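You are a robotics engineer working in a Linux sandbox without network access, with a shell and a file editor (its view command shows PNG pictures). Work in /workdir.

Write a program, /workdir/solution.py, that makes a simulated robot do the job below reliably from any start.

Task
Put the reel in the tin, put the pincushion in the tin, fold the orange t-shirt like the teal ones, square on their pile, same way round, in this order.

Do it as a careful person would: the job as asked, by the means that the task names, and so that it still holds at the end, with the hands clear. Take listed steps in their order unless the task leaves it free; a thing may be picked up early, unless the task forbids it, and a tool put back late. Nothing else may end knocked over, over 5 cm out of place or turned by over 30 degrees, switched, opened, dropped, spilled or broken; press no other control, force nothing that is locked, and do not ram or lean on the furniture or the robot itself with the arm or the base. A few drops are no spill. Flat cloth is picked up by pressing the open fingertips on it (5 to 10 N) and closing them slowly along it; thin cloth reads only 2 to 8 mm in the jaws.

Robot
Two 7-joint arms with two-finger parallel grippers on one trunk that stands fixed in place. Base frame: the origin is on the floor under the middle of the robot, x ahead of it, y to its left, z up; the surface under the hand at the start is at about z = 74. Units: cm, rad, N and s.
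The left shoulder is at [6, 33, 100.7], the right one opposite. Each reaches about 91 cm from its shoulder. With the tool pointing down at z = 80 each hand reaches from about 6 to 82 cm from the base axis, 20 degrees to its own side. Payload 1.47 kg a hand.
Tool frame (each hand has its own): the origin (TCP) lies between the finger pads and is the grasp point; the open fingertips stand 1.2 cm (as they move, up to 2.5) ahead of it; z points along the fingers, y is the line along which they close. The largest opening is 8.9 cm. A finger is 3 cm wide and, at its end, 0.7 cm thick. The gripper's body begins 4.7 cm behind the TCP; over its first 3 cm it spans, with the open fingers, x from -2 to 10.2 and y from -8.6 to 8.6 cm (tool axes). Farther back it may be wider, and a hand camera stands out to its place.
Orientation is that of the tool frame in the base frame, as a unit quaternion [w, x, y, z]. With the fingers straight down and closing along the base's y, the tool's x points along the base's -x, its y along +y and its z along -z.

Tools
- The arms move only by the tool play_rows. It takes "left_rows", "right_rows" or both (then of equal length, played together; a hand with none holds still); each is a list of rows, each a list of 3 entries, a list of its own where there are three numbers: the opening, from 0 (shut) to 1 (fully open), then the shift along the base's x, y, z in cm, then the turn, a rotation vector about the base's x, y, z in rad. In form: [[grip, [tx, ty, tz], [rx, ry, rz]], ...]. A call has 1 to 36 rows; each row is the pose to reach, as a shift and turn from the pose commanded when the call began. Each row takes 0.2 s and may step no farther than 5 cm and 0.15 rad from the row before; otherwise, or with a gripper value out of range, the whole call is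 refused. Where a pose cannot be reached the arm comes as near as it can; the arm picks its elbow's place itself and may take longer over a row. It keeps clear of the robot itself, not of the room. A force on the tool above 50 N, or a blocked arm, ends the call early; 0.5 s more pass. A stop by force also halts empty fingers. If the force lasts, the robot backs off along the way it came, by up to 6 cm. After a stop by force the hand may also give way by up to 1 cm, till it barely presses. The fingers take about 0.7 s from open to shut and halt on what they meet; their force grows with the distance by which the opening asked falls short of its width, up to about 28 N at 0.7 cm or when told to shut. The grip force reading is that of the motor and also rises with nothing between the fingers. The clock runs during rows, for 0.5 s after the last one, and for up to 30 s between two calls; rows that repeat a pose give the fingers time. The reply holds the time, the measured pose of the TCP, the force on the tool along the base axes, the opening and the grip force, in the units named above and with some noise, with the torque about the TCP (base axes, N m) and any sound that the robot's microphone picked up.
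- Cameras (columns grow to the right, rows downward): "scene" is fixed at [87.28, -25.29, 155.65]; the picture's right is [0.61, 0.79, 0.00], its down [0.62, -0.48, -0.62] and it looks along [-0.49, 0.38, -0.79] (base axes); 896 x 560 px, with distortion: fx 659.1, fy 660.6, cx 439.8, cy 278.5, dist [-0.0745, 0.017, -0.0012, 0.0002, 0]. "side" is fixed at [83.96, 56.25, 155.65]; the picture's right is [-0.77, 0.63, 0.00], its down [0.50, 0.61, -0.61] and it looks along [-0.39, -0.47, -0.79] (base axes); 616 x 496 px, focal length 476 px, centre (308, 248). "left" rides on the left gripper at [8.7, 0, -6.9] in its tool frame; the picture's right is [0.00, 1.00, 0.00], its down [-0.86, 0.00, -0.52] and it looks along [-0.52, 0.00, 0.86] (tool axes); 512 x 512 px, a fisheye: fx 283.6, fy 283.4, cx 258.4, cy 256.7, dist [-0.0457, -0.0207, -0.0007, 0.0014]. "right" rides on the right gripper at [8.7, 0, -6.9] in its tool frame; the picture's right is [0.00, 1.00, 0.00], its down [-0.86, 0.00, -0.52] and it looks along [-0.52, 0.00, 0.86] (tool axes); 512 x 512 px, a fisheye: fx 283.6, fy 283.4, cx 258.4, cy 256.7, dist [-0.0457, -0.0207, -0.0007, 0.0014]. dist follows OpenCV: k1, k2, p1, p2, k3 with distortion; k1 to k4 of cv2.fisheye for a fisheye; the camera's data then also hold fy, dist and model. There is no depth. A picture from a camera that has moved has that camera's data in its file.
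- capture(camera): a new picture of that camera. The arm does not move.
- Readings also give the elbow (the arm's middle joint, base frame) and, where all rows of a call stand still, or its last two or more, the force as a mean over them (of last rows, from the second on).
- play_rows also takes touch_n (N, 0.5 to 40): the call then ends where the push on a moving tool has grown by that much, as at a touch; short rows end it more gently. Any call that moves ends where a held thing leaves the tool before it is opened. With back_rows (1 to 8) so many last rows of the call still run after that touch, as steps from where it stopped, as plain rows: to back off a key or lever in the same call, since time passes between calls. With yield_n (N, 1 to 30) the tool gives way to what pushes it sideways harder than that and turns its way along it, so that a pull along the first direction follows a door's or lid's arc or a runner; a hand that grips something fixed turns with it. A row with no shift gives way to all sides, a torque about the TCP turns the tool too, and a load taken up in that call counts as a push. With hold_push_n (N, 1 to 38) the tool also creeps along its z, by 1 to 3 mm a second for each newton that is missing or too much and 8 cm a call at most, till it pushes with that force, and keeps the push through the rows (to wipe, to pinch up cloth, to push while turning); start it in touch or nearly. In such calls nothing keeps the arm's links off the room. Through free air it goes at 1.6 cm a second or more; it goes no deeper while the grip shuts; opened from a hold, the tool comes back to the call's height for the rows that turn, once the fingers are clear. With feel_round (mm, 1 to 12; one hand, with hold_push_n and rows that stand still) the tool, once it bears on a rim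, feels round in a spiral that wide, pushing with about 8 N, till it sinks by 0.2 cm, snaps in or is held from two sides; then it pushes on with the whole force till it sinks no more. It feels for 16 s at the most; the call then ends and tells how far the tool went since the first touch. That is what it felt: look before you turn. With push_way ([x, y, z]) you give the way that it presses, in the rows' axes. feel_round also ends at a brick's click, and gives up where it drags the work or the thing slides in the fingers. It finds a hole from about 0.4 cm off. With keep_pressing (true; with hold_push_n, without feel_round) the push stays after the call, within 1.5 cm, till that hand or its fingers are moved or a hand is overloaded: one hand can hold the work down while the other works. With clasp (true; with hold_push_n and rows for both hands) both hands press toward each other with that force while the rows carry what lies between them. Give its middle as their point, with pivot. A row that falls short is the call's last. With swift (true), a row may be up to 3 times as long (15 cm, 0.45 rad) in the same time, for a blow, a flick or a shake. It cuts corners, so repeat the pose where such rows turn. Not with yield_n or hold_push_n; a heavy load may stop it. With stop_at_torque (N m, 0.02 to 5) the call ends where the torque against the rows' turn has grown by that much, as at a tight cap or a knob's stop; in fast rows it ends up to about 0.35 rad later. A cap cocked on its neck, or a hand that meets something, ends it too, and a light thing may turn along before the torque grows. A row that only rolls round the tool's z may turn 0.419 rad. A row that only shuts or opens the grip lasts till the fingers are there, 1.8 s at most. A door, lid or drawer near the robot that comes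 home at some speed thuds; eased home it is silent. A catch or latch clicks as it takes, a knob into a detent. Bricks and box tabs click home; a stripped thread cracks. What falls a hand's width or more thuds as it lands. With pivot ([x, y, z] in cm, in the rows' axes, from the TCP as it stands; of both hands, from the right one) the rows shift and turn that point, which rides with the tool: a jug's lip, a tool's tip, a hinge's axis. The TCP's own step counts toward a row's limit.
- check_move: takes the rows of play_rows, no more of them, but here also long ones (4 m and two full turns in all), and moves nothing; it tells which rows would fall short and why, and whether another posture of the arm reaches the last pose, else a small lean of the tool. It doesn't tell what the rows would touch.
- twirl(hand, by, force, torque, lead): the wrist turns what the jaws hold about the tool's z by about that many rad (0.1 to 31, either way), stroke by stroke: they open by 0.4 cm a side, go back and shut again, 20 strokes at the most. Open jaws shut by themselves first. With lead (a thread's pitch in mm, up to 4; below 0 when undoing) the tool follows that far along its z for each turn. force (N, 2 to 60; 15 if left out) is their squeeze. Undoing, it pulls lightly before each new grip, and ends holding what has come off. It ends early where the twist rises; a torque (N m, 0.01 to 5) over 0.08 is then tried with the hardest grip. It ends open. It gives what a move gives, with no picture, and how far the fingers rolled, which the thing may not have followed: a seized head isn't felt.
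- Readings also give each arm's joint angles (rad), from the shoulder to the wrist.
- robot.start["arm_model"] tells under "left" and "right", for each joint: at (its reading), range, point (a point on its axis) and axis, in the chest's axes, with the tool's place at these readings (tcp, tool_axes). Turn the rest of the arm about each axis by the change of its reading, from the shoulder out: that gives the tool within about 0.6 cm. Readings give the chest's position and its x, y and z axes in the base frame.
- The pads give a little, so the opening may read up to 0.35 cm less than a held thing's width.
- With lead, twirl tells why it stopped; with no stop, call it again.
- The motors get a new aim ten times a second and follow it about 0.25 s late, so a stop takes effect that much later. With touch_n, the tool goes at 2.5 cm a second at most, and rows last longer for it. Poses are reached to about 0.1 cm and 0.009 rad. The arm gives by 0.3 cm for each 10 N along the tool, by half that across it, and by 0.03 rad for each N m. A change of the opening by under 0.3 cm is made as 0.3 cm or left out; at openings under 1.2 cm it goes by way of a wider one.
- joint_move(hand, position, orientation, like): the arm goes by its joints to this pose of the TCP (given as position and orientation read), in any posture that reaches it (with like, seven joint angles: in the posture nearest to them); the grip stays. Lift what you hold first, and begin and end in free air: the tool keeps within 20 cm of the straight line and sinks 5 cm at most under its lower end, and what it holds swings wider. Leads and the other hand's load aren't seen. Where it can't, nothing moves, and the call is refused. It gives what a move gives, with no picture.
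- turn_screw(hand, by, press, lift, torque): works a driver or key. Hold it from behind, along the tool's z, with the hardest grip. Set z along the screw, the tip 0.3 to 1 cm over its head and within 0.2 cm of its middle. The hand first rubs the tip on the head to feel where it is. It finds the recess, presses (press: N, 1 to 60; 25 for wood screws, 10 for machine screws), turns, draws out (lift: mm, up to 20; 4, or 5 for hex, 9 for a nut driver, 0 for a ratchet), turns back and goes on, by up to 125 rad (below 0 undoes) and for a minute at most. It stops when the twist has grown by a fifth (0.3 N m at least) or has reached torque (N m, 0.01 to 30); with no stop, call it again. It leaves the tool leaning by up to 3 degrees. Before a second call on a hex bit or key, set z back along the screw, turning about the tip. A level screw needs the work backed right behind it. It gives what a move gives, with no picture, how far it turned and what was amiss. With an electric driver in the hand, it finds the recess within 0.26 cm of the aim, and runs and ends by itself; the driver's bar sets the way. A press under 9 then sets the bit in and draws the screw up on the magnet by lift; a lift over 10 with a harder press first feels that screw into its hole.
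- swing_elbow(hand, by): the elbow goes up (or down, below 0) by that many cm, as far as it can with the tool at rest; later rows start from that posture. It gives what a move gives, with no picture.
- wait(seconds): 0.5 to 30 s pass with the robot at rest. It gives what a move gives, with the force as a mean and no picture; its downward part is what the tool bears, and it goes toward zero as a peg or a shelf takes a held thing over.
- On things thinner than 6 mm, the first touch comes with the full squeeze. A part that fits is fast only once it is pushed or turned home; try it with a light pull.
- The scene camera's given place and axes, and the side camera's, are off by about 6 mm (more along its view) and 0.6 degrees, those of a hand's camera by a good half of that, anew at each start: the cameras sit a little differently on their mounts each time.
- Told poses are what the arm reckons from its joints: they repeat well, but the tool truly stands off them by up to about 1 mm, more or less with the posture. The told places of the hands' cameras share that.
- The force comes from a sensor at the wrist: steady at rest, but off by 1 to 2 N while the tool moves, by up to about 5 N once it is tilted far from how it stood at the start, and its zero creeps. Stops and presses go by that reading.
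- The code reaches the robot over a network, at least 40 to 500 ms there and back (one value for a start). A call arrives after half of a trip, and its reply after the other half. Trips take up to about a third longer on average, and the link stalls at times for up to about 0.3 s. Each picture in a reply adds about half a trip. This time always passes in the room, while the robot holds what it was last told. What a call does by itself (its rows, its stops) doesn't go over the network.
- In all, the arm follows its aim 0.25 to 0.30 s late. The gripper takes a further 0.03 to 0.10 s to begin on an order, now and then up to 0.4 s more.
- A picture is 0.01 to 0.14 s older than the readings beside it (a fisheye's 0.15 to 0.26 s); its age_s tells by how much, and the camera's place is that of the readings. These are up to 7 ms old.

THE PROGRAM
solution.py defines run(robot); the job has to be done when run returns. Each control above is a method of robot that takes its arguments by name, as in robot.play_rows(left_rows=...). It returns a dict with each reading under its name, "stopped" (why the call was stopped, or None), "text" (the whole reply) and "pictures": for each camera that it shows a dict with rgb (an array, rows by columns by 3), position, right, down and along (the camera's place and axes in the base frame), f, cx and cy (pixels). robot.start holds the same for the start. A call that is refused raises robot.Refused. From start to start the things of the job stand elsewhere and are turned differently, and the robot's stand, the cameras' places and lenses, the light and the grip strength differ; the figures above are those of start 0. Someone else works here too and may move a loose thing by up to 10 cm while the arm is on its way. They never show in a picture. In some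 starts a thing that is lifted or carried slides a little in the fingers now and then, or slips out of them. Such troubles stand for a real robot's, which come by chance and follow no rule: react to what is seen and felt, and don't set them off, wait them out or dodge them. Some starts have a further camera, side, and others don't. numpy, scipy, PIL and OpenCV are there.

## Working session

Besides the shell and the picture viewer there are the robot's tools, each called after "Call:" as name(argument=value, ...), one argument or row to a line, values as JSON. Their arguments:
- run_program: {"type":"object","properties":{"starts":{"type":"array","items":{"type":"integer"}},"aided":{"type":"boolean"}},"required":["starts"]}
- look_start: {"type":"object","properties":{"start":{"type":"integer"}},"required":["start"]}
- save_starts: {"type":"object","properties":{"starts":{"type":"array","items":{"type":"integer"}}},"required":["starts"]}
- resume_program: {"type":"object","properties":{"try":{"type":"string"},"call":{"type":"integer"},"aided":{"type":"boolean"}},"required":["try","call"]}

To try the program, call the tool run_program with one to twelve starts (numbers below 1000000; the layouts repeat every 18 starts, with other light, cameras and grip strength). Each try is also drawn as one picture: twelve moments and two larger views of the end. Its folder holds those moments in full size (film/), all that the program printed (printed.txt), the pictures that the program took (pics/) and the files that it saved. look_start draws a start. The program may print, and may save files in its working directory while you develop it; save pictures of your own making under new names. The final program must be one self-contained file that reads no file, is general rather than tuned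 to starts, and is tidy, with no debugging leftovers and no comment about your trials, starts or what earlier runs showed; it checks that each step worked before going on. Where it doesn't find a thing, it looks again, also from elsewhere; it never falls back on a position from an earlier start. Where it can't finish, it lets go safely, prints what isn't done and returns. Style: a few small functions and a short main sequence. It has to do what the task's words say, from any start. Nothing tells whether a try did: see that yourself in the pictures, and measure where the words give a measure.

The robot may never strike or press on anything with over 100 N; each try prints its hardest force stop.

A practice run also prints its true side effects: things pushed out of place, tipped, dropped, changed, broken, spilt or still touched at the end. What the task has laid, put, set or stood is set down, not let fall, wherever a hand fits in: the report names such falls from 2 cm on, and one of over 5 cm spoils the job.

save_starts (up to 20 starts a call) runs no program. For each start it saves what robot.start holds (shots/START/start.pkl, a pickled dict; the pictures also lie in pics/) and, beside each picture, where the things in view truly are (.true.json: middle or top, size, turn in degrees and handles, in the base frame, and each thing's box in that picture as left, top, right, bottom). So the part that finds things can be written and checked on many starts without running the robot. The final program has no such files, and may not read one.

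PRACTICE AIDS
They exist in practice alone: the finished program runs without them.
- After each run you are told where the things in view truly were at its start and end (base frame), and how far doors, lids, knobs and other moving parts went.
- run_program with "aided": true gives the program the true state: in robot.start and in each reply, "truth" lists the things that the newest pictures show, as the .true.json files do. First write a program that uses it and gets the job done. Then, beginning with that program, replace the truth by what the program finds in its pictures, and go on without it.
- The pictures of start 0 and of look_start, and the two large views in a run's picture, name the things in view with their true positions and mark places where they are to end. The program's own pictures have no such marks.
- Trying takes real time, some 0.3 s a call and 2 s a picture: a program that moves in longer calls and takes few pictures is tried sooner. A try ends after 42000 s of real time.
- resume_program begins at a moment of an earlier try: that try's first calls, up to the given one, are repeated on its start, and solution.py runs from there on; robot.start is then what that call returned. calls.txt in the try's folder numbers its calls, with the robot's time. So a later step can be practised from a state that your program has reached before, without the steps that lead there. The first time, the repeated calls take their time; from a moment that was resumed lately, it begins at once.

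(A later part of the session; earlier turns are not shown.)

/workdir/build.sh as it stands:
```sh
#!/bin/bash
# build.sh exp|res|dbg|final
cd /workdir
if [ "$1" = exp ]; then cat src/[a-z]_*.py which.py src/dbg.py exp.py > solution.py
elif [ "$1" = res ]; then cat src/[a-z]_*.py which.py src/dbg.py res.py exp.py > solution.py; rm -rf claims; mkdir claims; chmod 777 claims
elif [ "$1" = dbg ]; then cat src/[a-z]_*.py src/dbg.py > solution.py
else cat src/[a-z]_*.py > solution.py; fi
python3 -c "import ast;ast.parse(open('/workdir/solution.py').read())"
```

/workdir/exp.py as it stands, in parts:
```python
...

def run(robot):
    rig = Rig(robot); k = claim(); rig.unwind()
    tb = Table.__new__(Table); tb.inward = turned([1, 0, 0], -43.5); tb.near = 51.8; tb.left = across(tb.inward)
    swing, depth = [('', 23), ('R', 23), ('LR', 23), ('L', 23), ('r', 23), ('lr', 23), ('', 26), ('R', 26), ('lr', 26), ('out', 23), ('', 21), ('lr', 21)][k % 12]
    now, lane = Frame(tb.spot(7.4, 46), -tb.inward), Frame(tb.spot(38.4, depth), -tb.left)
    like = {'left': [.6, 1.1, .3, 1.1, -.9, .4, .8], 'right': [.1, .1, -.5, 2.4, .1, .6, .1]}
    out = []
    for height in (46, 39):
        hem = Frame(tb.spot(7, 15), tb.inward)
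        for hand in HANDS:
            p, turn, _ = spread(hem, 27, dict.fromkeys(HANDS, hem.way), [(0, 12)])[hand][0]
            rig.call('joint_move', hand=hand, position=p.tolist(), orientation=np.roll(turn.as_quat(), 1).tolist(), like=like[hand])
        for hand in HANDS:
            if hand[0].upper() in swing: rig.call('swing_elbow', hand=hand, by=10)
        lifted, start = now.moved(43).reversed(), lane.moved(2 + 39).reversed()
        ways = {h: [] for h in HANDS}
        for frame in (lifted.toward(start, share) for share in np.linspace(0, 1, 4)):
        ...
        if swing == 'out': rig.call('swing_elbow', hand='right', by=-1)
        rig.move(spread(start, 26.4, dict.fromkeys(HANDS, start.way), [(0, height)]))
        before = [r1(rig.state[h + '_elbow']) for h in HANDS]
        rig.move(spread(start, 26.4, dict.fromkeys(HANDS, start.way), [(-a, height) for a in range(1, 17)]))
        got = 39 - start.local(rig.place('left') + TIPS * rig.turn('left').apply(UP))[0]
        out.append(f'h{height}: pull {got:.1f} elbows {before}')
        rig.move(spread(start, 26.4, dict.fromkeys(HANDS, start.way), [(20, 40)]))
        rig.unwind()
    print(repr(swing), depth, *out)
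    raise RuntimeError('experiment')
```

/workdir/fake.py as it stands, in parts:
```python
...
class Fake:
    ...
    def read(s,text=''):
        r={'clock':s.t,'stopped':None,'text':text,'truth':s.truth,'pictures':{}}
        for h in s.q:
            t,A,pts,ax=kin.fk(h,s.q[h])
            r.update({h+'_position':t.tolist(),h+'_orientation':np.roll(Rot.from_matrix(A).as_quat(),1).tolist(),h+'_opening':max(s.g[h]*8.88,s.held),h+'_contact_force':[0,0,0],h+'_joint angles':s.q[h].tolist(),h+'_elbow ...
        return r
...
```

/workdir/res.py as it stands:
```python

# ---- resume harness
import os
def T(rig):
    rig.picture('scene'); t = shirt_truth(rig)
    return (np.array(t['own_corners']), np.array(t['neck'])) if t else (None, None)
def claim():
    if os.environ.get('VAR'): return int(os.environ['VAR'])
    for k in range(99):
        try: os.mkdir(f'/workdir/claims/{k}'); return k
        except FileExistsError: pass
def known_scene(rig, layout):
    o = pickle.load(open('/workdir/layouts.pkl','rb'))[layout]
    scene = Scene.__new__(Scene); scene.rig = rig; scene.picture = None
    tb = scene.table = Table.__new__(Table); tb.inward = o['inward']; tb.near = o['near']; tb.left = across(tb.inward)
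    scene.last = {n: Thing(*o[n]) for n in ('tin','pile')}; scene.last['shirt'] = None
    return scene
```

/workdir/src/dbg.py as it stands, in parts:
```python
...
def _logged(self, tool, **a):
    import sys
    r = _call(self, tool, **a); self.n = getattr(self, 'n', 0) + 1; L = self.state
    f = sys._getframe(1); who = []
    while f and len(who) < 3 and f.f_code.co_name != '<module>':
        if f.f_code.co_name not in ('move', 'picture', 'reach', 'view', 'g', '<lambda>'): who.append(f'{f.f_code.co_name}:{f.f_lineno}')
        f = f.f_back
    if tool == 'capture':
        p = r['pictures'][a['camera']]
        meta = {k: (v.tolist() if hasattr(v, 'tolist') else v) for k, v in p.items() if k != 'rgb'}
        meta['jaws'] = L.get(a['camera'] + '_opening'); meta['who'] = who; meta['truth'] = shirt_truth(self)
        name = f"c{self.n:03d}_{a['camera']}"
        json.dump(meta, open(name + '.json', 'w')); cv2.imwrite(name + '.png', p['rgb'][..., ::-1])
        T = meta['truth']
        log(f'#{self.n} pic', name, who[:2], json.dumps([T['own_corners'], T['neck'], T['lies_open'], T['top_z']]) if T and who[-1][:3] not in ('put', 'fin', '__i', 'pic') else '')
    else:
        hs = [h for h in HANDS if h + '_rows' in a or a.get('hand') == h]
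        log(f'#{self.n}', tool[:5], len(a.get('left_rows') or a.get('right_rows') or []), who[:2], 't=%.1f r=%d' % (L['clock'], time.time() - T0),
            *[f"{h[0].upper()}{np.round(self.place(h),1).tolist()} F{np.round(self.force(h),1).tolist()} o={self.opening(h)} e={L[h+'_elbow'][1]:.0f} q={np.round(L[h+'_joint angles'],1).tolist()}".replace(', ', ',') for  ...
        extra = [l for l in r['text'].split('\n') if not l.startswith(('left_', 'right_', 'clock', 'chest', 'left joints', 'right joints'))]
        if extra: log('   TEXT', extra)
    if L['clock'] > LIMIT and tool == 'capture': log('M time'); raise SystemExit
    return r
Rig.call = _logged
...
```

```bash
cd /workdir && cat src/d_shape.py; cat dry.py; cat fin.py
```

```text
# ---------------------------------------------------------------- the shirt's shape

# halves of outlines, as (how far from the hem, how far from the middle line)
FLAT = np.array([(0, 15.2), (10, 15.8), (25.5, 16.2), (25, 20), (32.5, 24.5), (39, 16), (43, 8), (44.2, 5), (43, 2.5)])
LANE = np.array([(-4, 12), (-1, 18), (21, 18), (23, 19.5), (30, 25.5), (42, 25.5), (49, 12)])    # room for folding
WIDE_LANE = np.array([(-1, 18), (13, 18), (15, 23.5), (35, 25.5), (50, 25.5)])    # room for the first lay
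HEM_DEPTH = 46.     # how far from the table's edge the hem lies for folding
PILE_HEIGHT = 4.2


class Frame:
    """A place on the table with a direction; for the flat shirt, the middle of its hem and the way to its collar."""

    def __init__(self, origin, way):
        self.origin, self.way, self.left = at(origin, TABLE), level(way), across(way)

    def spot(self, along, side=0):
        return self.origin + along * self.way + side * self.left

    def local(self, points):
        return (points - self.origin) @ np.array([self.way, self.left]).T

    def moved(self, along):
        return Frame(self.spot(along), self.way)

    def reversed(self):
        return Frame(self.origin, -self.way)

    def toward(self, other, share):
        return Frame(self.origin + (other.origin - self.origin) * share, turned(self.way, angle(self.way, other.way) * share))

    def near(self, other, distance, degrees):
        return gap(self.origin, other.origin) < distance and abs(angle(self.way, other.way)) < degrees

    def box(self, length=23., width=19.):
        return Thing(self.origin, self.way, length, width)


def outside(half, points):
    """How far points (along, side) lie outside the outline that has the given half."""
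    outline = np.concatenate([half, half[::-1] * (1, -1)]).astype('f4')
    return -np.array([cv2.pointPolygonTest(outline, (float(a), float(b)), True) for a, b in points])


def fit(half, rim, frame):
    """The frame near the given one in which the outline fits the rim's points best."""
    def moved(x):
        way = turned(frame.way, 3 * x[2])
        return Frame(frame.spot(20) + at(x, 0) - 20 * way, way)

    x = np.ones(3) * .1
    for scale in (2., .5):
        x = least_squares(lambda x: outside(half, moved(x - 10).local(rim)), x + 10, loss='cauchy', f_scale=scale,
                          diff_step=.01, max_nfev=15).x - 10
    return moved(x)


def settle(frame, lacks):
    """The frame near the given one that leaves little of the lacks, which are lengths that count above 0."""
    def moved(x):
        return Frame(frame.origin + at(x, 0), turned(frame.way, 5 * x[2]))

    return moved(least_squares(lambda x: np.r_[.08 * (x - 20), np.maximum(lacks(moved(x - 20)), 0)], np.full(3, 20.),
                               diff_step=.01, max_nfev=25).x - 20)


def rectangle(cloth, way):
    """The rectangle that fits the cloth's hull, with its direction near the given one."""
    frame = Frame(cloth.mean(0), way)
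    hull = cv2.convexHull(frame.local(cloth).astype('f4'))[:, 0]
    edges = (np.roll(hull, -1, 0) - hull) @ [1, 1j]
    frame = Frame(frame.origin, turned(way, np.angle(np.abs(edges) @ np.exp(4j * np.angle(edges)), deg=True) / 4))
    m = cv2.moments(cv2.convexHull(frame.local(cloth).astype('f4')))
    return Thing(frame.spot(m['m10'] / m['m00'], m['m01'] / m['m00']), frame.way,
                 np.sqrt(12 * m['mu20'] / m['m00']), np.sqrt(12 * m['mu02'] / m['m00']))


def extent(frame, cloth, direction, offset, band=.8):
    """How far the cloth reaches along a direction from the frame's origin, on the line at offset to its left."""
    q = Frame(frame.origin, direction).local(cloth)
    return q[np.abs(q[:, 1] - offset) < band, 0].max(initial=-np.inf)


def half_widths(frame, cloth, sign, stations):
    return np.array([extent(frame, cloth, sign * frame.left, -sign * along) for along in stations])


def look_at_cloth(scene, target, height=48, lift=.4, colours=('orange',)):
    """Points of the cloth that lies so far above the table, and of its free rim."""
    view = Map(scene.view(target, height), at(target, TABLE + lift), 44, .2)
    depth = scene.table.depth(view.points)
    mask = see_shirt(view, (depth > -3) & (depth < 66) & (scene.last['tin'].distance(view.points) > 0), colours)
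    if mask is None:
        raise Failed('the cloth is not where it was left')
    scene.last['pile' if 'teal' in colours else 'shirt'] = view.box(mask)
    rim = mask & ~ndimage.binary_erosion(mask) & ndimage.binary_erosion(view.seen, iterations=3) & (depth > 1)
    return view.points[mask], view.points[rim][::3]


def see_folded(scene, frame, lift, colours):
    """The frame at the middle of folded cloth that lies about at the given frame, and the cloth's points."""
    for _ in range(3):
        cloth, _ = look_at_cloth(scene, frame.origin, 40, lift, colours)
        box, guess = rectangle(cloth, frame.way), frame
        frame = Frame(box.middle, box.way)
        if gap(frame.origin, guess.origin) < 7:
            break
    return frame, cloth


# ---------------------------------------------------------------- making room

def radius(p):
    return min(gap(p, SHOULDER[hand]) for hand in HANDS)


def stretch(frame, along, apart):
    """How far the farther hand is from its shoulder when both hold the shirt so far from its hem and so far apart."""
    return max(gap(frame.spot(along, -SIDE[hand] * apart / 2), SHOULDER[hand]) for hand in HANDS)


def room(frame, half, thing):
    return outside(half, frame.local(thing.outline())).min()


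def space(a, b):
    """The gap between two rectangles (below 0: they overlap)."""
    ways = np.array([a.way, across(a.way), b.way, across(b.way)]).T
    a, b = a.outline() @ ways, b.outline() @ ways
    return max((a.min(0) - b.max(0)).max(), (b.min(0) - a.max(0)).max())


def press(rig, hand, p, force):
    """Lower a hand onto what lies at p or a little below, until it presses with about that force."""
    free = rig.force(hand)[2]
    rig.move({hand: (p + 2 * UP, None, None)})
    rig.move({hand: (p - .6 * UP, None, None)}, step=.5, touch_n=3)
    for _ in range(6):
        missing = force - rig.force(hand)[2] + free
        if abs(missing) < 1.5:
            break
        rig.move({hand: (rig.place(hand) - np.clip(missing / 15, -.3, .4) * UP, None, None)})


def slide(rig, here, there, top=0., force=5.):
    """Press the open fingertips on cloth at one frame's origin and slide it along to the other frame."""
    hand = nearest_hand(here.origin, there.origin)
    far = max(here, there, key=lambda frame: gap(frame.origin, SHOULDER[hand]))
    camera = angle(far.way, outward(hand, far.origin))

    def pose(frame, clearance):
        p, turn, _ = touching(hand, frame.origin, clearance, turned(frame.way, camera))
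        return p + 1.2 * turn.apply(UP), turn, OPEN

    rig.reach({hand: pose(here, top + 7)})
    low = pose(here, top)[0]
    press(rig, hand, low, force)
    top += rig.place(hand)[2] - low[2]
    count = 2 + int(gap(here.origin, there.origin) / 6 + abs(angle(here.way, there.way)) / 25)
    rig.move({hand: [pose(here.toward(there, share), top) for share in np.linspace(0, 1, count)]}, step=2)
    rig.move({hand: (rig.place(hand) + 6 * UP, None, None)})


class Pile:
    """The teal pile, which is slid about as a whole, also with the shirt on it."""

    def __init__(self, rig, scene):
        self.rig, self.scene, self.loaded = rig, scene, False
        found = scene.find('pile')
        self.frame, self.cloth = Frame(found.middle, found.way), None
        self.home = self.look()

    def look(self):
        colours = ('teal', 'orange') if self.loaded else ('teal',)
        self.frame, self.cloth = see_folded(self.scene, self.frame, PILE_HEIGHT + self.loaded, colours)
        return self.frame

    def slide_to(self, goal, distance, degrees):
        """Returns whether the pile got so near the goal; a firm press keeps its layers from slipping on each other."""
        for _ in range(3):
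            if self.look().near(goal, distance, degrees):
                return True
            slide(self.rig, self.frame, goal, PILE_HEIGHT + .7 * self.loaded, 12 if self.loaded else 7)
            self.frame = goal
        return self.look().near(goal, distance, degrees)

    def go_home(self):
        """Slide the pile back, sparing it the last few degrees of the turn; returns whether it got there."""
        spared = np.clip(angle(self.home.way, self.frame.way), -6, 6)
        return self.slide_to(Frame(self.home.origin, turned(self.home.way, spared)), 2.8, 14)


def shortfall(lane):
    """By how much the hands fall short of laying the hem at the lane's end and folding it there."""
    return next((short for short in np.arange(0, 35, .5)
                 if stretch(lane, 2 + short, 26) < 85.5 and radius(lane.spot(2 + short)) < 87), 35)


def choose_lanes(scene):
    """Where the shirt is first laid, hem away from the robot, and where it is then laid flat for folding.

    Both are the same unless one hand hardly reaches onto the table; then the second runs along the table's edge.
    """
    table, tin, pile = scene.table, scene.last['tin'], scene.last['pile']

    def cost(frame, effort):
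        return 9 * max(2 - room(frame, LANE, pile), 0) + .25 * max(1 - room(frame, WIDE_LANE, tin), 0) + effort

    start = pile.middle @ table.left
    first = min((Frame(table.spot(start + s, HEM_DEPTH), -table.inward) for s in range(15, 60)),
                key=lambda f: cost(f, .3 * stretch(f, 7, 26) + 3 * max(stretch(f, 25, 44) - 86, 0)))
    if min(shortfall(first), shortfall(Frame(table.spot(0, HEM_DEPTH), first.way))) < 14:
        return first, first
    way = -table.left * SIDE[OTHER[nearest_hand(first.origin)]]
    return first, min((Frame(table.spot(start + s, d), way) for s in range(45, 75) for d in range(20, 27)),
                      key=lambda f: cost(f, 3 * max(stretch(f, 2, 26) - 83, stretch(f, 43, 26) - 88, 0)
                                         - table.depth(f.origin) + .6 * f.origin @ way))


def slide_tin(rig, scene, goal):
    """Take the tin by its rim and slide it to the goal."""
    tin = scene.last['tin']
    hand, shift = nearest_hand(tin.middle, goal), at(goal - tin.middle, 0)
    walls = [(tin.middle + sign * (size / 2 - .4) * normal, normal, dislike) for sign in (1, -1)
             for normal, size, dislike in ((across(tin.way), tin.width, 0), (tin.way, tin.length, 25))]
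    rated = []
    for p, normal, dislike in walls:
        turn = upright(hand, at(max(p, p + shift, key=lambda p: gap(p, SHOULDER[hand])), TABLE + 8), normal)
        if turn is not None:
            rated.append((dislike + tilt_of(turn), tips_at(p, turn, 1.5), turn))
    if not rated:
        return
    _, p, turn = min(rated, key=lambda r: r[0])
    rig.reach({hand: (p + 7 * UP, turn, 2.6)})
    rig.move({hand: (p + 3 * UP, None, None)})
    rig.move({hand: (p, None, None)}, step=1.5, touch_n=6)
    if rig.place(hand)[2] < p[2] + .8:
        rig.move({hand: [(None, None, 0), (p + shift, None, None), (None, None, 2.6)]}, step=1.5)
    rig.move({hand: (rig.place(hand) + 8 * UP, None, None)}, step=2.5)
    tin.middle = tin.middle + shift


def make_room(rig, scene, pile):
    """Slide the pile and the tin aside where they keep the hands from the shirt; returns the lanes."""
    def clearance(shift):
        moved = Thing(tin.middle + shift, tin.way, tin.length, tin.width)
        return min(room(first, WIDE_LANE, moved), room(lane, LANE, moved))

    table, (first, lane) = scene.table, choose_lanes(scene)
    aside = first.origin @ table.left
    if first is lane and aside > 12:
        aside = min(aside, table.free_to_right(scene.view(pile.frame.origin, 40), pile.frame.origin) - 11.5)
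        if aside > 3:
            pile.slide_to(Frame(pile.frame.origin - aside * table.left, table.inward), 3, 12)
            first, lane = choose_lanes(scene)
    for _ in range(3):
        tin = scene.find('tin')
        if clearance(0) > 0:
            break
        shifts = [table.left * s + table.inward * d for s in range(22) for d in range(-14, 17, 2)
                  if d >= min(0, 11 - table.depth(tin.middle))]
        slide_tin(rig, scene, tin.middle + min(shifts, key=lambda s: np.linalg.norm(s) + 9 * max(1.2 - clearance(s), 0)
                                               + max(radius(tin.middle + s) - 74, 0)))
    return first, lane


def return_tin(rig, scene, home):
    """Returns whether the tin is back in its place."""
    for _ in range(4):
        if gap(scene.find('tin').middle, home) < 1.5:
            return True
        slide_tin(rig, scene, home)
    return False
import sys,os,pickle,numpy as np
sys.path.insert(0,'/workdir');D=f'/tmp/dry{os.getpid()%1 if not os.environ.get("D") else os.environ["D"]}';os.makedirs(D,exist_ok=True);os.chdir(D)
from fake import Fake
import json,glob
L=pickle.load(open('/workdir/layouts.pkl','rb'))
src=open('/workdir/solution.py').read();V=os.environ.get('V')
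for i in map(int,sys.argv[1:]):
    G={};exec(compile(src,'solution.py','exec'),G);o=L[i];R=Fake(i);Frame=G['Frame'];at=G['at']
    tb=G['Table'].__new__(G['Table']);tb.inward=o['inward'];tb.near=o['near'];tb.left=G['across'](tb.inward);G['Table']=lambda p:tb
    things={n:G['Thing'](*o[n]) for n in('tin','pile')};G['put_in_tin']=lambda *a:None
    if things['pile'].way@tb.inward<0: things['pile'].way=-things['pile'].way
    sh=[t for f in glob.glob(f'/workdir/shots/{i}/pics/*.true.json') for t in json.load(open(f))['things'] if t['name'].startswith('orange')][0]
    things['shirt']=G['Thing'](np.array(sh['centre']),tb.inward,20,20)
    import copy
    def find(s,n,hand=None):
        for k in things: s.last[k]=s.last.get(k) or copy.deepcopy(things[k])
        s.last[n]=copy.deepcopy(things[n]);s.view(things[n].middle,40,hand);return s.last[n]
    G['Scene'].find=find;G['see']=lambda n,*a,**k:copy.deepcopy(things.get(n))
    S={'f':None,'poly':np.array(sh['corners']),'half':None,'z':.5}
    def wrap(name,after=None,before=None):
        f=G[name]
        def g(*a,**k):
            if before: before(*a,**k)
            r=f(*a,**k)
            if after: after(r,*a,**k)
            return r
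        G[name]=g
    def paint():
        pl=things['pile'];T=[(np.array([pl.middle*[1,1,0]+[0,0,78]+pl.way*a*11.4+G['across'](pl.way)*b*9.4 for a,b in((1,1),(1,-1),(-1,-1),(-1,1))]),(60,170,160))]
        if S['f'] is None: return T+[(S['poly'],(200,100,40))]
        l,r=S['half'];P=np.array([S['f'].spot(a,b)+[0,0,S['z']] for a,b in np.concatenate([l,r[::-1]*(1,-1)])])
        return T+[(P,(200,100,40))]
    R.paint=paint
    def rel(f): return f'(s{f.origin@tb.left:.0f} d{tb.depth(f.origin):.0f} a{G["angle"](tb.inward,f.way):.0f})'
    def tin_after(r,rig,scene,goal): print('  tin',(at(goal-things['tin'].middle,0)@np.array([tb.left,tb.inward]).T).round(0));things['tin'].middle=goal.copy()
    wrap('slide_tin',tin_after)
    def lanes(r,scene): S['first'],S['lane']=r;print('  lanes',rel(r[0]),rel(r[1]),'short',G['shortfall'](r[1]),'pile',rel(Frame(things['pile'].middle,things['pile'].way)))
    wrap('choose_lanes',lanes)
    def ff(scene,toward=None):
        if toward is not None: return S['first'].spot(39,0),toward
        scene.find('shirt');s=np.array(sh['own_corners'][3]);w=G['level'](s-sh['centre']);return at(s,75)-w*.5,w
    G['find_flap']=ff
    def tip_before(rig,top): S['f']=None;S['poly']=[top,top+[-5,8,-30],top+[-1,-1,-39],top+[3,-8,-30]]
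    wrap('lowest_tip',lambda r,*a:V and print('  tip err',None if r is None else (r-S['poly'][2]).round(1)),tip_before)
    F=G['FLAT'];N=np.array([(0,9.8),(43,9.2),(41,0)]);B=np.array([(-11,9.8),(11,9.3)])
    def opened(r,rig,scene,lane,toward):
        far=max(d for d in range(1,32) if G['stretch'](Frame(lane.spot(45.5,2.5),tb.inward).moved(d).reversed(),0,45)<88 or d==1)
        S['f']=Frame(lane.spot(45.5-min(far-8,22)-0,-2),G['turned'](lane.way,5));h=np.array([(0,15.5),(14,16),(16,22),(20,20)]);S['half']=[h,h]
    wrap('open_by_sleeves',opened)
    def laid(r,rig,scene,corners,now,lane): S['f']=Frame(lane.spot(G['shortfall'](lane)+.6,.5),G['turned'](lane.way,2));S['half']=[F,F]
    wrap('lay_by_hem',laid)
    tb.free_to_right=lambda *a:[23,21,22,35,26,28.5,24,34,33,28,18.5,29,28.5,18.5,36,23.5,31.5,19][i]
    def slid(r,rig,here,there,top=0,force=5):
        if top>3: things['pile']=G['Thing'](there.spot(*here.local(things['pile'].middle)),G['turned'](things['pile'].way,.95*G['angle'](here.way,there.way)),22.9,18.9)
        if top<3 or top>4.5: q=here.local(S['f'].origin);S['f']=Frame(there.spot(*q),G['turned'](S['f'].way,.95*G['angle'](here.way,there.way)))
        print('  slide',top,rel(here),rel(there))
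    wrap('slide',slid)
    def side(r,rig,scene,frame,cloth,sign): S['half'][sign<0]=N if sign<0 else np.array([(0,8),(5,14.5),(20,9),(43,9.2),(41,0)])
    wrap('fold_sleeve',side)
    def corner(r,rig,frame,cloth,sign): S['half'][sign<0]=N
    wrap('fold_corner',corner)
    def acr(r,rig,frame,cloth): print('  across',rel(frame),'pull',round(G['pull_in'](frame)),rel(r));S['f']=r;S['half']=[B,B];S['z']=1.2
    wrap('fold_across',acr)
    def drawn(r,rig,frame,cloth,pile): S['f']=Frame(pile.spot(*S.get('off',(0,0))),pile.way);S['z']=5.4;print('  lay',rel(frame),rel(pile),'space',round(G['space'](frame.box(),pile.box()),1),'radii',[round(G['stretch'](f.reversed(),a,13.6)) for f,a in((frame,8),(pile,-11),(pile,8))])
    wrap('lay_on_pile',drawn)
    if os.environ.get('S'): wrap('settle',lambda r,f,lacks:print('    settle',rel(f),np.round(lacks(f),1),'->',rel(r),np.round(lacks(r),1)))
    print('==',i)
    G['run'](R);G['LOG'].flush();print('  t',round(R.t))
    prev=''
    for l in open('log.txt'):
        if '!!' in l: print('   ',prev[:62].split('t=')[0],l.strip()[5:170])
        elif l[0]!='#' and 'TEXT' not in l and V: print('    ',l.strip())
        prev=l
"""fin.py out run starts... : last top view of the loaded pile, to scale, collar up, with the teal outline (22.9x18.9) and the bare pile's fit"""
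from tf import *
out,run=sys.argv[1:3];ims=[];labs=[]
for s in sys.argv[3:]:
    d=f'runs/{run}_start{s}';o=L[int(s)%18];best=None
    fs=sorted(glob.glob(d+'/pics/*_left.json')+glob.glob(d+'/pics/*_right.json'),key=lambda f:int(f.split('/')[-1].split('_')[0]))
    fs=[f for f in fs if 'true' not in f]
    for f in fs[::-1]:
        p=load(f);p['jaws']=8.88;h=f[:-5].split('_')[-1];f0=[x for x in fs if h in x][0]
        p['rgb']=cv2.LUT(p['rgb'],colour_curves(load(f0)['rgb']))
        v=Map(p,at(o['pile'][0],79.3),24,.15);m=see_shirt(v,v.seen,('orange','teal'))
        if m is None or not v.whole(m): continue
        b=rectangle(v.points[m],o['pile'][1])
        if gap(b.middle,p['position'])<22 or best is None: best=(f,p,b)
        if gap(b.middle,p['position'])<22: break
    if best is None: print(s,'none');continue
    f,p,b=best;v=Map(p,at(b.middle,79.3),16,.1,rows=-b.way,columns=-across(b.way));im=v.rgb[...,::-1].copy()
    cv2.rectangle(im,(160-94,160-114),(160+94,160+114),(255,255,255),1);cv2.line(im,(160,20),(160,60),(255,255,255),1)
    ims.append(im);labs.append(f'{s} {b.length:.1f}x{b.width:.1f} {gap(b.middle,o["pile"][0]):.1f}cm {angle(o["pile"][1],b.way):.0f}d')
cv2.imwrite(out,mont(ims,4,None,labs))
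```

```bash
cd /workdir && sed -i "s/    rig = Rig(robot); k = claim(); rig.unwind()/    rig = Rig(robot); S['rig'] = rig; k = claim(); rig.unwind()/; /raise RuntimeError/d" exp.py && ./build.sh exp && cat fake.py | head -90 && cat > /tmp/dexp.py <<'E'
import sys,os
sys.path.insert(0,'/workdir');os.makedirs('/tmp/dexp',exist_ok=True);os.chdir('/tmp/dexp')
from fake import Fake
for k in range(12):
    os.environ['VAR']=str(k)
    G={};exec(compile(open('/workdir/solution.py').read(),'s','exec'),G);G['run'](Fake(4))
E
python3 /tmp/dexp.py
```

```text
"""offline stand-in: DLS IK, synthetic pictures of flat polygons"""
import numpy as np, pickle, cv2, copy
from scipy.spatial.transform import Rotation as Rot
import kin
LIM=np.array(kin.M['left']['range'])
def ik(h,q,p,R,iters=12):
    q=np.array(q,float)
    for i in range(iters):
        t,A,pts,ax=kin.fk(h,q)
        e=np.r_[(p-t)/100,.3*Rot.from_matrix(R@A.T).as_rotvec()]
        J=np.r_[np.cross(ax,(t-pts)/100).T,.3*ax.T]
        Ji=J.T@np.linalg.inv(J@J.T+2e-4*np.eye(6))
        g=np.zeros(7);g[2]=-.03*q[2]
        near=np.maximum(q-(LIM[:,1]-.4),0)+np.minimum(q-(LIM[:,0]+.4),0);g-=.3*near
        d=Ji@e+(np.eye(7)-Ji@J)@g
        q=np.clip(q+d*min(1,.25/abs(d).max()),LIM[:,0],LIM[:,1])
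        if i>2 and np.linalg.norm(e)<5e-4:break
    t,A,pts,ax=kin.fk(h,q)
    return q,np.linalg.norm(t-p),Rot.from_matrix(R@A.T).magnitude()
def seg(a,b,c,d):
    s=np.linspace(0,1,9)[:,None];P=a+(b-a)*s;Q=c+(d-c)*s
    return np.linalg.norm(P[:,None]-Q[None],axis=-1).min()
def links(h,q):
    t,A,pts,ax=kin.fk(h,q);w=t-24.7*A[:,2]-7.6*(pts[6]-pts[5]-((pts[6]-pts[5])@A[:,2])*A[:,2])/7.6
    el=pts[3];f=t-24.7*A[:,2]
    return [(pts[1],el,6),(el,pts[5],5),(pts[5],f,5),(f,t-6*A[:,2],5.5),(t-6*A[:,2],t,2.5),(t-7*A[:,2],t-7*A[:,2]+10*A[:,0],2.5)]
class Fake:
    class Refused(Exception):pass
    def __init__(s,i,verbose=True):
        D=pickle.load(open(f'/workdir/shots/{i}/start.pkl','rb'));s.start=D;s.v=verbose
        s.q={h:np.array(D[h+'_joint angles']) for h in('left','right')};s.g={h:1. for h in s.q};s.t=0;s.held=.3;s.paint=None;s.truth=None;s.bad=[]
        s.cmd={h:kin.fk(h,s.q[h])[:2] for h in s.q}
    def read(s,text=''):
        r={'clock':s.t,'stopped':None,'text':text,'truth':s.truth,'pictures':{}}
        for h in s.q:
            t,A,pts,ax=kin.fk(h,s.q[h])
            r.update({h+'_position':t.tolist(),h+'_orientation':np.roll(Rot.from_matrix(A).as_quat(),1).tolist(),h+'_opening':max(s.g[h]*8.88,s.held),h+'_contact_force':[0,0,0],h+'_joint angles':s.q[h].tolist(),h+'_elbow':pts[3].tolist(),h+'_finger_force':0})
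        return r
    def play_rows(s,left_rows=None,right_rows=None,**o):
        rows={h:r for h,r in(('left',left_rows),('right',right_rows)) if r};n=len(next(iter(rows.values())));assert 1<=n<=36 and all(len(r)==n for r in rows.values())
        base=dict(s.cmd);msg=[];Q={h:[] for h in rows};dmin=(99,);k3=3 if o.get('swift') else 1
        for k in range(n):
            for h,r in rows.items():
                g,d,w=r[k];p=base[h][0]+d;R=Rot.from_rotvec(w).as_matrix()@base[h][1]
                assert np.linalg.norm(p-s.cmd[h][0])<=5.001*k3,'step';assert Rot.from_matrix(R@s.cmd[h][1].T).magnitude()<=.1501*k3,'turn'
                q,ep,er=ik(h,s.q[h],p,R,25);jump=abs(q-s.q[h]).max();s.q[h]=q;s.cmd[h]=(p,R);s.g[h]=g;Q[h].append(q)
                if ep>.5 or er>.04:msg.append(f'{h} short row {k} {ep:.1f} {er:.2f}')
                if jump>.5:msg.append(f'{h} jump {jump:.1f} row {k}')
            A,B=links('left',s.q['left']),links('right',s.q['right'])
            dmin=min(dmin,min((seg(a,b,c,d)-r1-r2,i,j,k) for i,(a,b,r1) in enumerate(A) for j,(c,d,r2) in enumerate(B)))
        s.t+=.2*n+.5
        if msg and __import__('os').environ.get('Q'): print({h:np.round(Q[h],1) for h in Q})
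        for h in rows:
            q=np.array(Q[h])
            if abs(q[:,2]).max()>.8 or q[:,3].max()>2.8 or q[:,5].min()<-1 or abs(q[:,4]).max()>1.5 or abs(q[:,6]).max()>2.7:
                msg.append(f'{h} q3 {abs(q[:,2]).max():.1f} q4 {q[:,3].max():.2f} q5 {abs(q[:,4]).max():.1f} q6 {q[:,5].min():.1f} q7 {abs(q[:,6]).max():.1f}')
        if dmin[0]<1.5:msg.append(f'arms {dmin[0]:.0f} L{dmin[1]} R{dmin[2]} row{dmin[3]}')
        return s.read('\n'.join('!! '+m for m in msg[:2]+msg[2:][-2:]))
    def joint_move(s,hand,position,orientation,like=None):
        R=Rot.from_quat(np.roll(orientation,-1)).as_matrix();s.q[hand]=ik(hand,like,np.array(position),R,50)[0];s.cmd[hand]=(np.array(position),R);s.t+=3;return s.read()
    def swing_elbow(s,hand,by): s.t+=1;return s.read('!! swing')
    def wait(s,seconds): s.t+=seconds;return s.read()
    def capture(s,camera):
        c=dict(s.start['pictures'][camera])
        if camera in s.q:
            t,A,_,_=kin.fk(camera,s.q[camera]);c.update(position=(t+A@[8.7,0,-6.9]).tolist(),right=(A@[0,1,0]).tolist(),down=(A@[-.857,0,-.515]).tolist(),along=(A@[-.515,0,.857]).tolist())
        im=np.full_like(c['rgb'],70)
        from cam import project
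        for P,col in (s.paint() if s.paint else []):
            P=np.array(P,float);P=np.concatenate([np.linspace(a,b,12) for a,b in zip(P,np.roll(P,-1,0))]);u,v=project(c,P);ok=u>-900
            if ok.sum()>2:cv2.fillPoly(im,[np.stack([u,v],1)[ok].round().astype('i4')],col)
        c['rgb']=im;return {'pictures':{camera:c},'truth':s.truth,'text':''}
'' 23 h46: pull 51.5 elbows ['[15.9,12.8,120.2]', '[19.6,-39.4,126.4]'] h39: pull 52.5 elbows ['[16.2,12.5,119.8]', '[22.2,-40.7,124.5]']
'R' 23 h46: pull 51.5 elbows ['[15.9,12.8,120.2]', '[19.6,-39.4,126.4]'] h39: pull 52.5 elbows ['[16.2,12.5,119.8]', '[22.2,-40.7,124.5]']
'LR' 23 h46: pull 51.5 elbows ['[15.9,12.8,120.2]', '[19.6,-39.4,126.4]'] h39: pull 52.5 elbows ['[16.2,12.5,119.8]', '[22.2,-40.7,124.5]']
'L' 23 h46: pull 51.5 elbows ['[15.9,12.8,120.2]', '[19.6,-39.4,126.4]'] h39: pull 52.5 elbows ['[16.2,12.5,119.8]', '[22.2,-40.7,124.5]']
'r' 23 h46: pull 51.5 elbows ['[15.9,12.8,120.2]', '[19.6,-39.4,126.4]'] h39: pull 52.5 elbows ['[16.2,12.5,119.8]', '[22.2,-40.7,124.5]']
'lr' 23 h46: pull 51.5 elbows ['[15.9,12.8,120.2]', '[19.6,-39.4,126.4]'] h39: pull 52.5 elbows ['[16.2,12.5,119.8]', '[22.2,-40.7,124.5]']
'' 26 h46: pull 50.1 elbows ['[16.0,13.1,120.4]', '[19.2,-39.4,126.6]'] h39: pull 51.1 elbows ['[17.0,10.9,117.4]', '[21.8,-40.8,124.7]']
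'R' 26 h46: pull 50.1 elbows ['[16.0,13.1,120.4]', '[19.2,-39.4,126.6]'] h39: pull 51.1 elbows ['[17.0,10.9,117.4]', '[21.8,-40.8,124.7]']
'lr' 26 h46: pull 50.1 elbows ['[16.0,13.1,120.4]', '[19.2,-39.4,126.6]'] h39: pull 51.1 elbows ['[17.0,10.9,117.4]', '[21.8,-40.8,124.7]']
'out' 23 h46: pull 51.5 elbows ['[15.9,12.8,120.2]', '[19.6,-39.4,126.4]'] h39: pull 52.5 elbows ['[16.2,12.5,119.8]', '[22.2,-40.7,124.5]']
'' 21 h46: pull 52.4 elbows ['[15.3,14.4,122.0]', '[18.6,-38.7,127.1]'] h39: pull 52.9 elbows ['[15.7,13.6,121.1]', '[21.2,-39.9,125.4]']
'lr' 21 h46: pull 52.4 elbows ['[15.3,14.4,122.0]', '[18.6,-38.7,127.1]'] h39: pull 52.9 elbows ['[15.7,13.6,121.1]', '[21.2,-39.9,125.4]']
```

```bash
cd /workdir && python3 - <<'E'
s=open('exp.py').read()
s=s.replace("def run(robot):\n","def _exp(robot, out):\n").replace("    out = []\n","    out += [repr(swing), depth]\n").replace("    print(repr(swing), depth, *out)\n","")
s+='''

def run(robot):
    out = []
    try: _exp(robot, out)
    except Exception as e: out.append(repr(e)[:150])
    print(*out)
    raise SystemExit
'''
s=s.replace("    raise SystemExit\n","")
open('exp.py','w').write(s)
E
./build.sh exp && python3 /tmp/dexp.py | head -2 && rm -rf claims && mkdir claims && chmod 777 claims
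```

```text
'' 23 h46: pull 51.5 elbows ['[15.9,12.8,120.2]', '[19.6,-39.4,126.4]'] h39: pull 52.5 elbows ['[16.2,12.5,119.8]', '[22.2,-40.7,124.5]']
'R' 23 h46: pull 51.5 elbows ['[15.9,12.8,120.2]', '[19.6,-39.4,126.4]'] h39: pull 52.5 elbows ['[16.2,12.5,119.8]', '[22.2,-40.7,124.5]']
```

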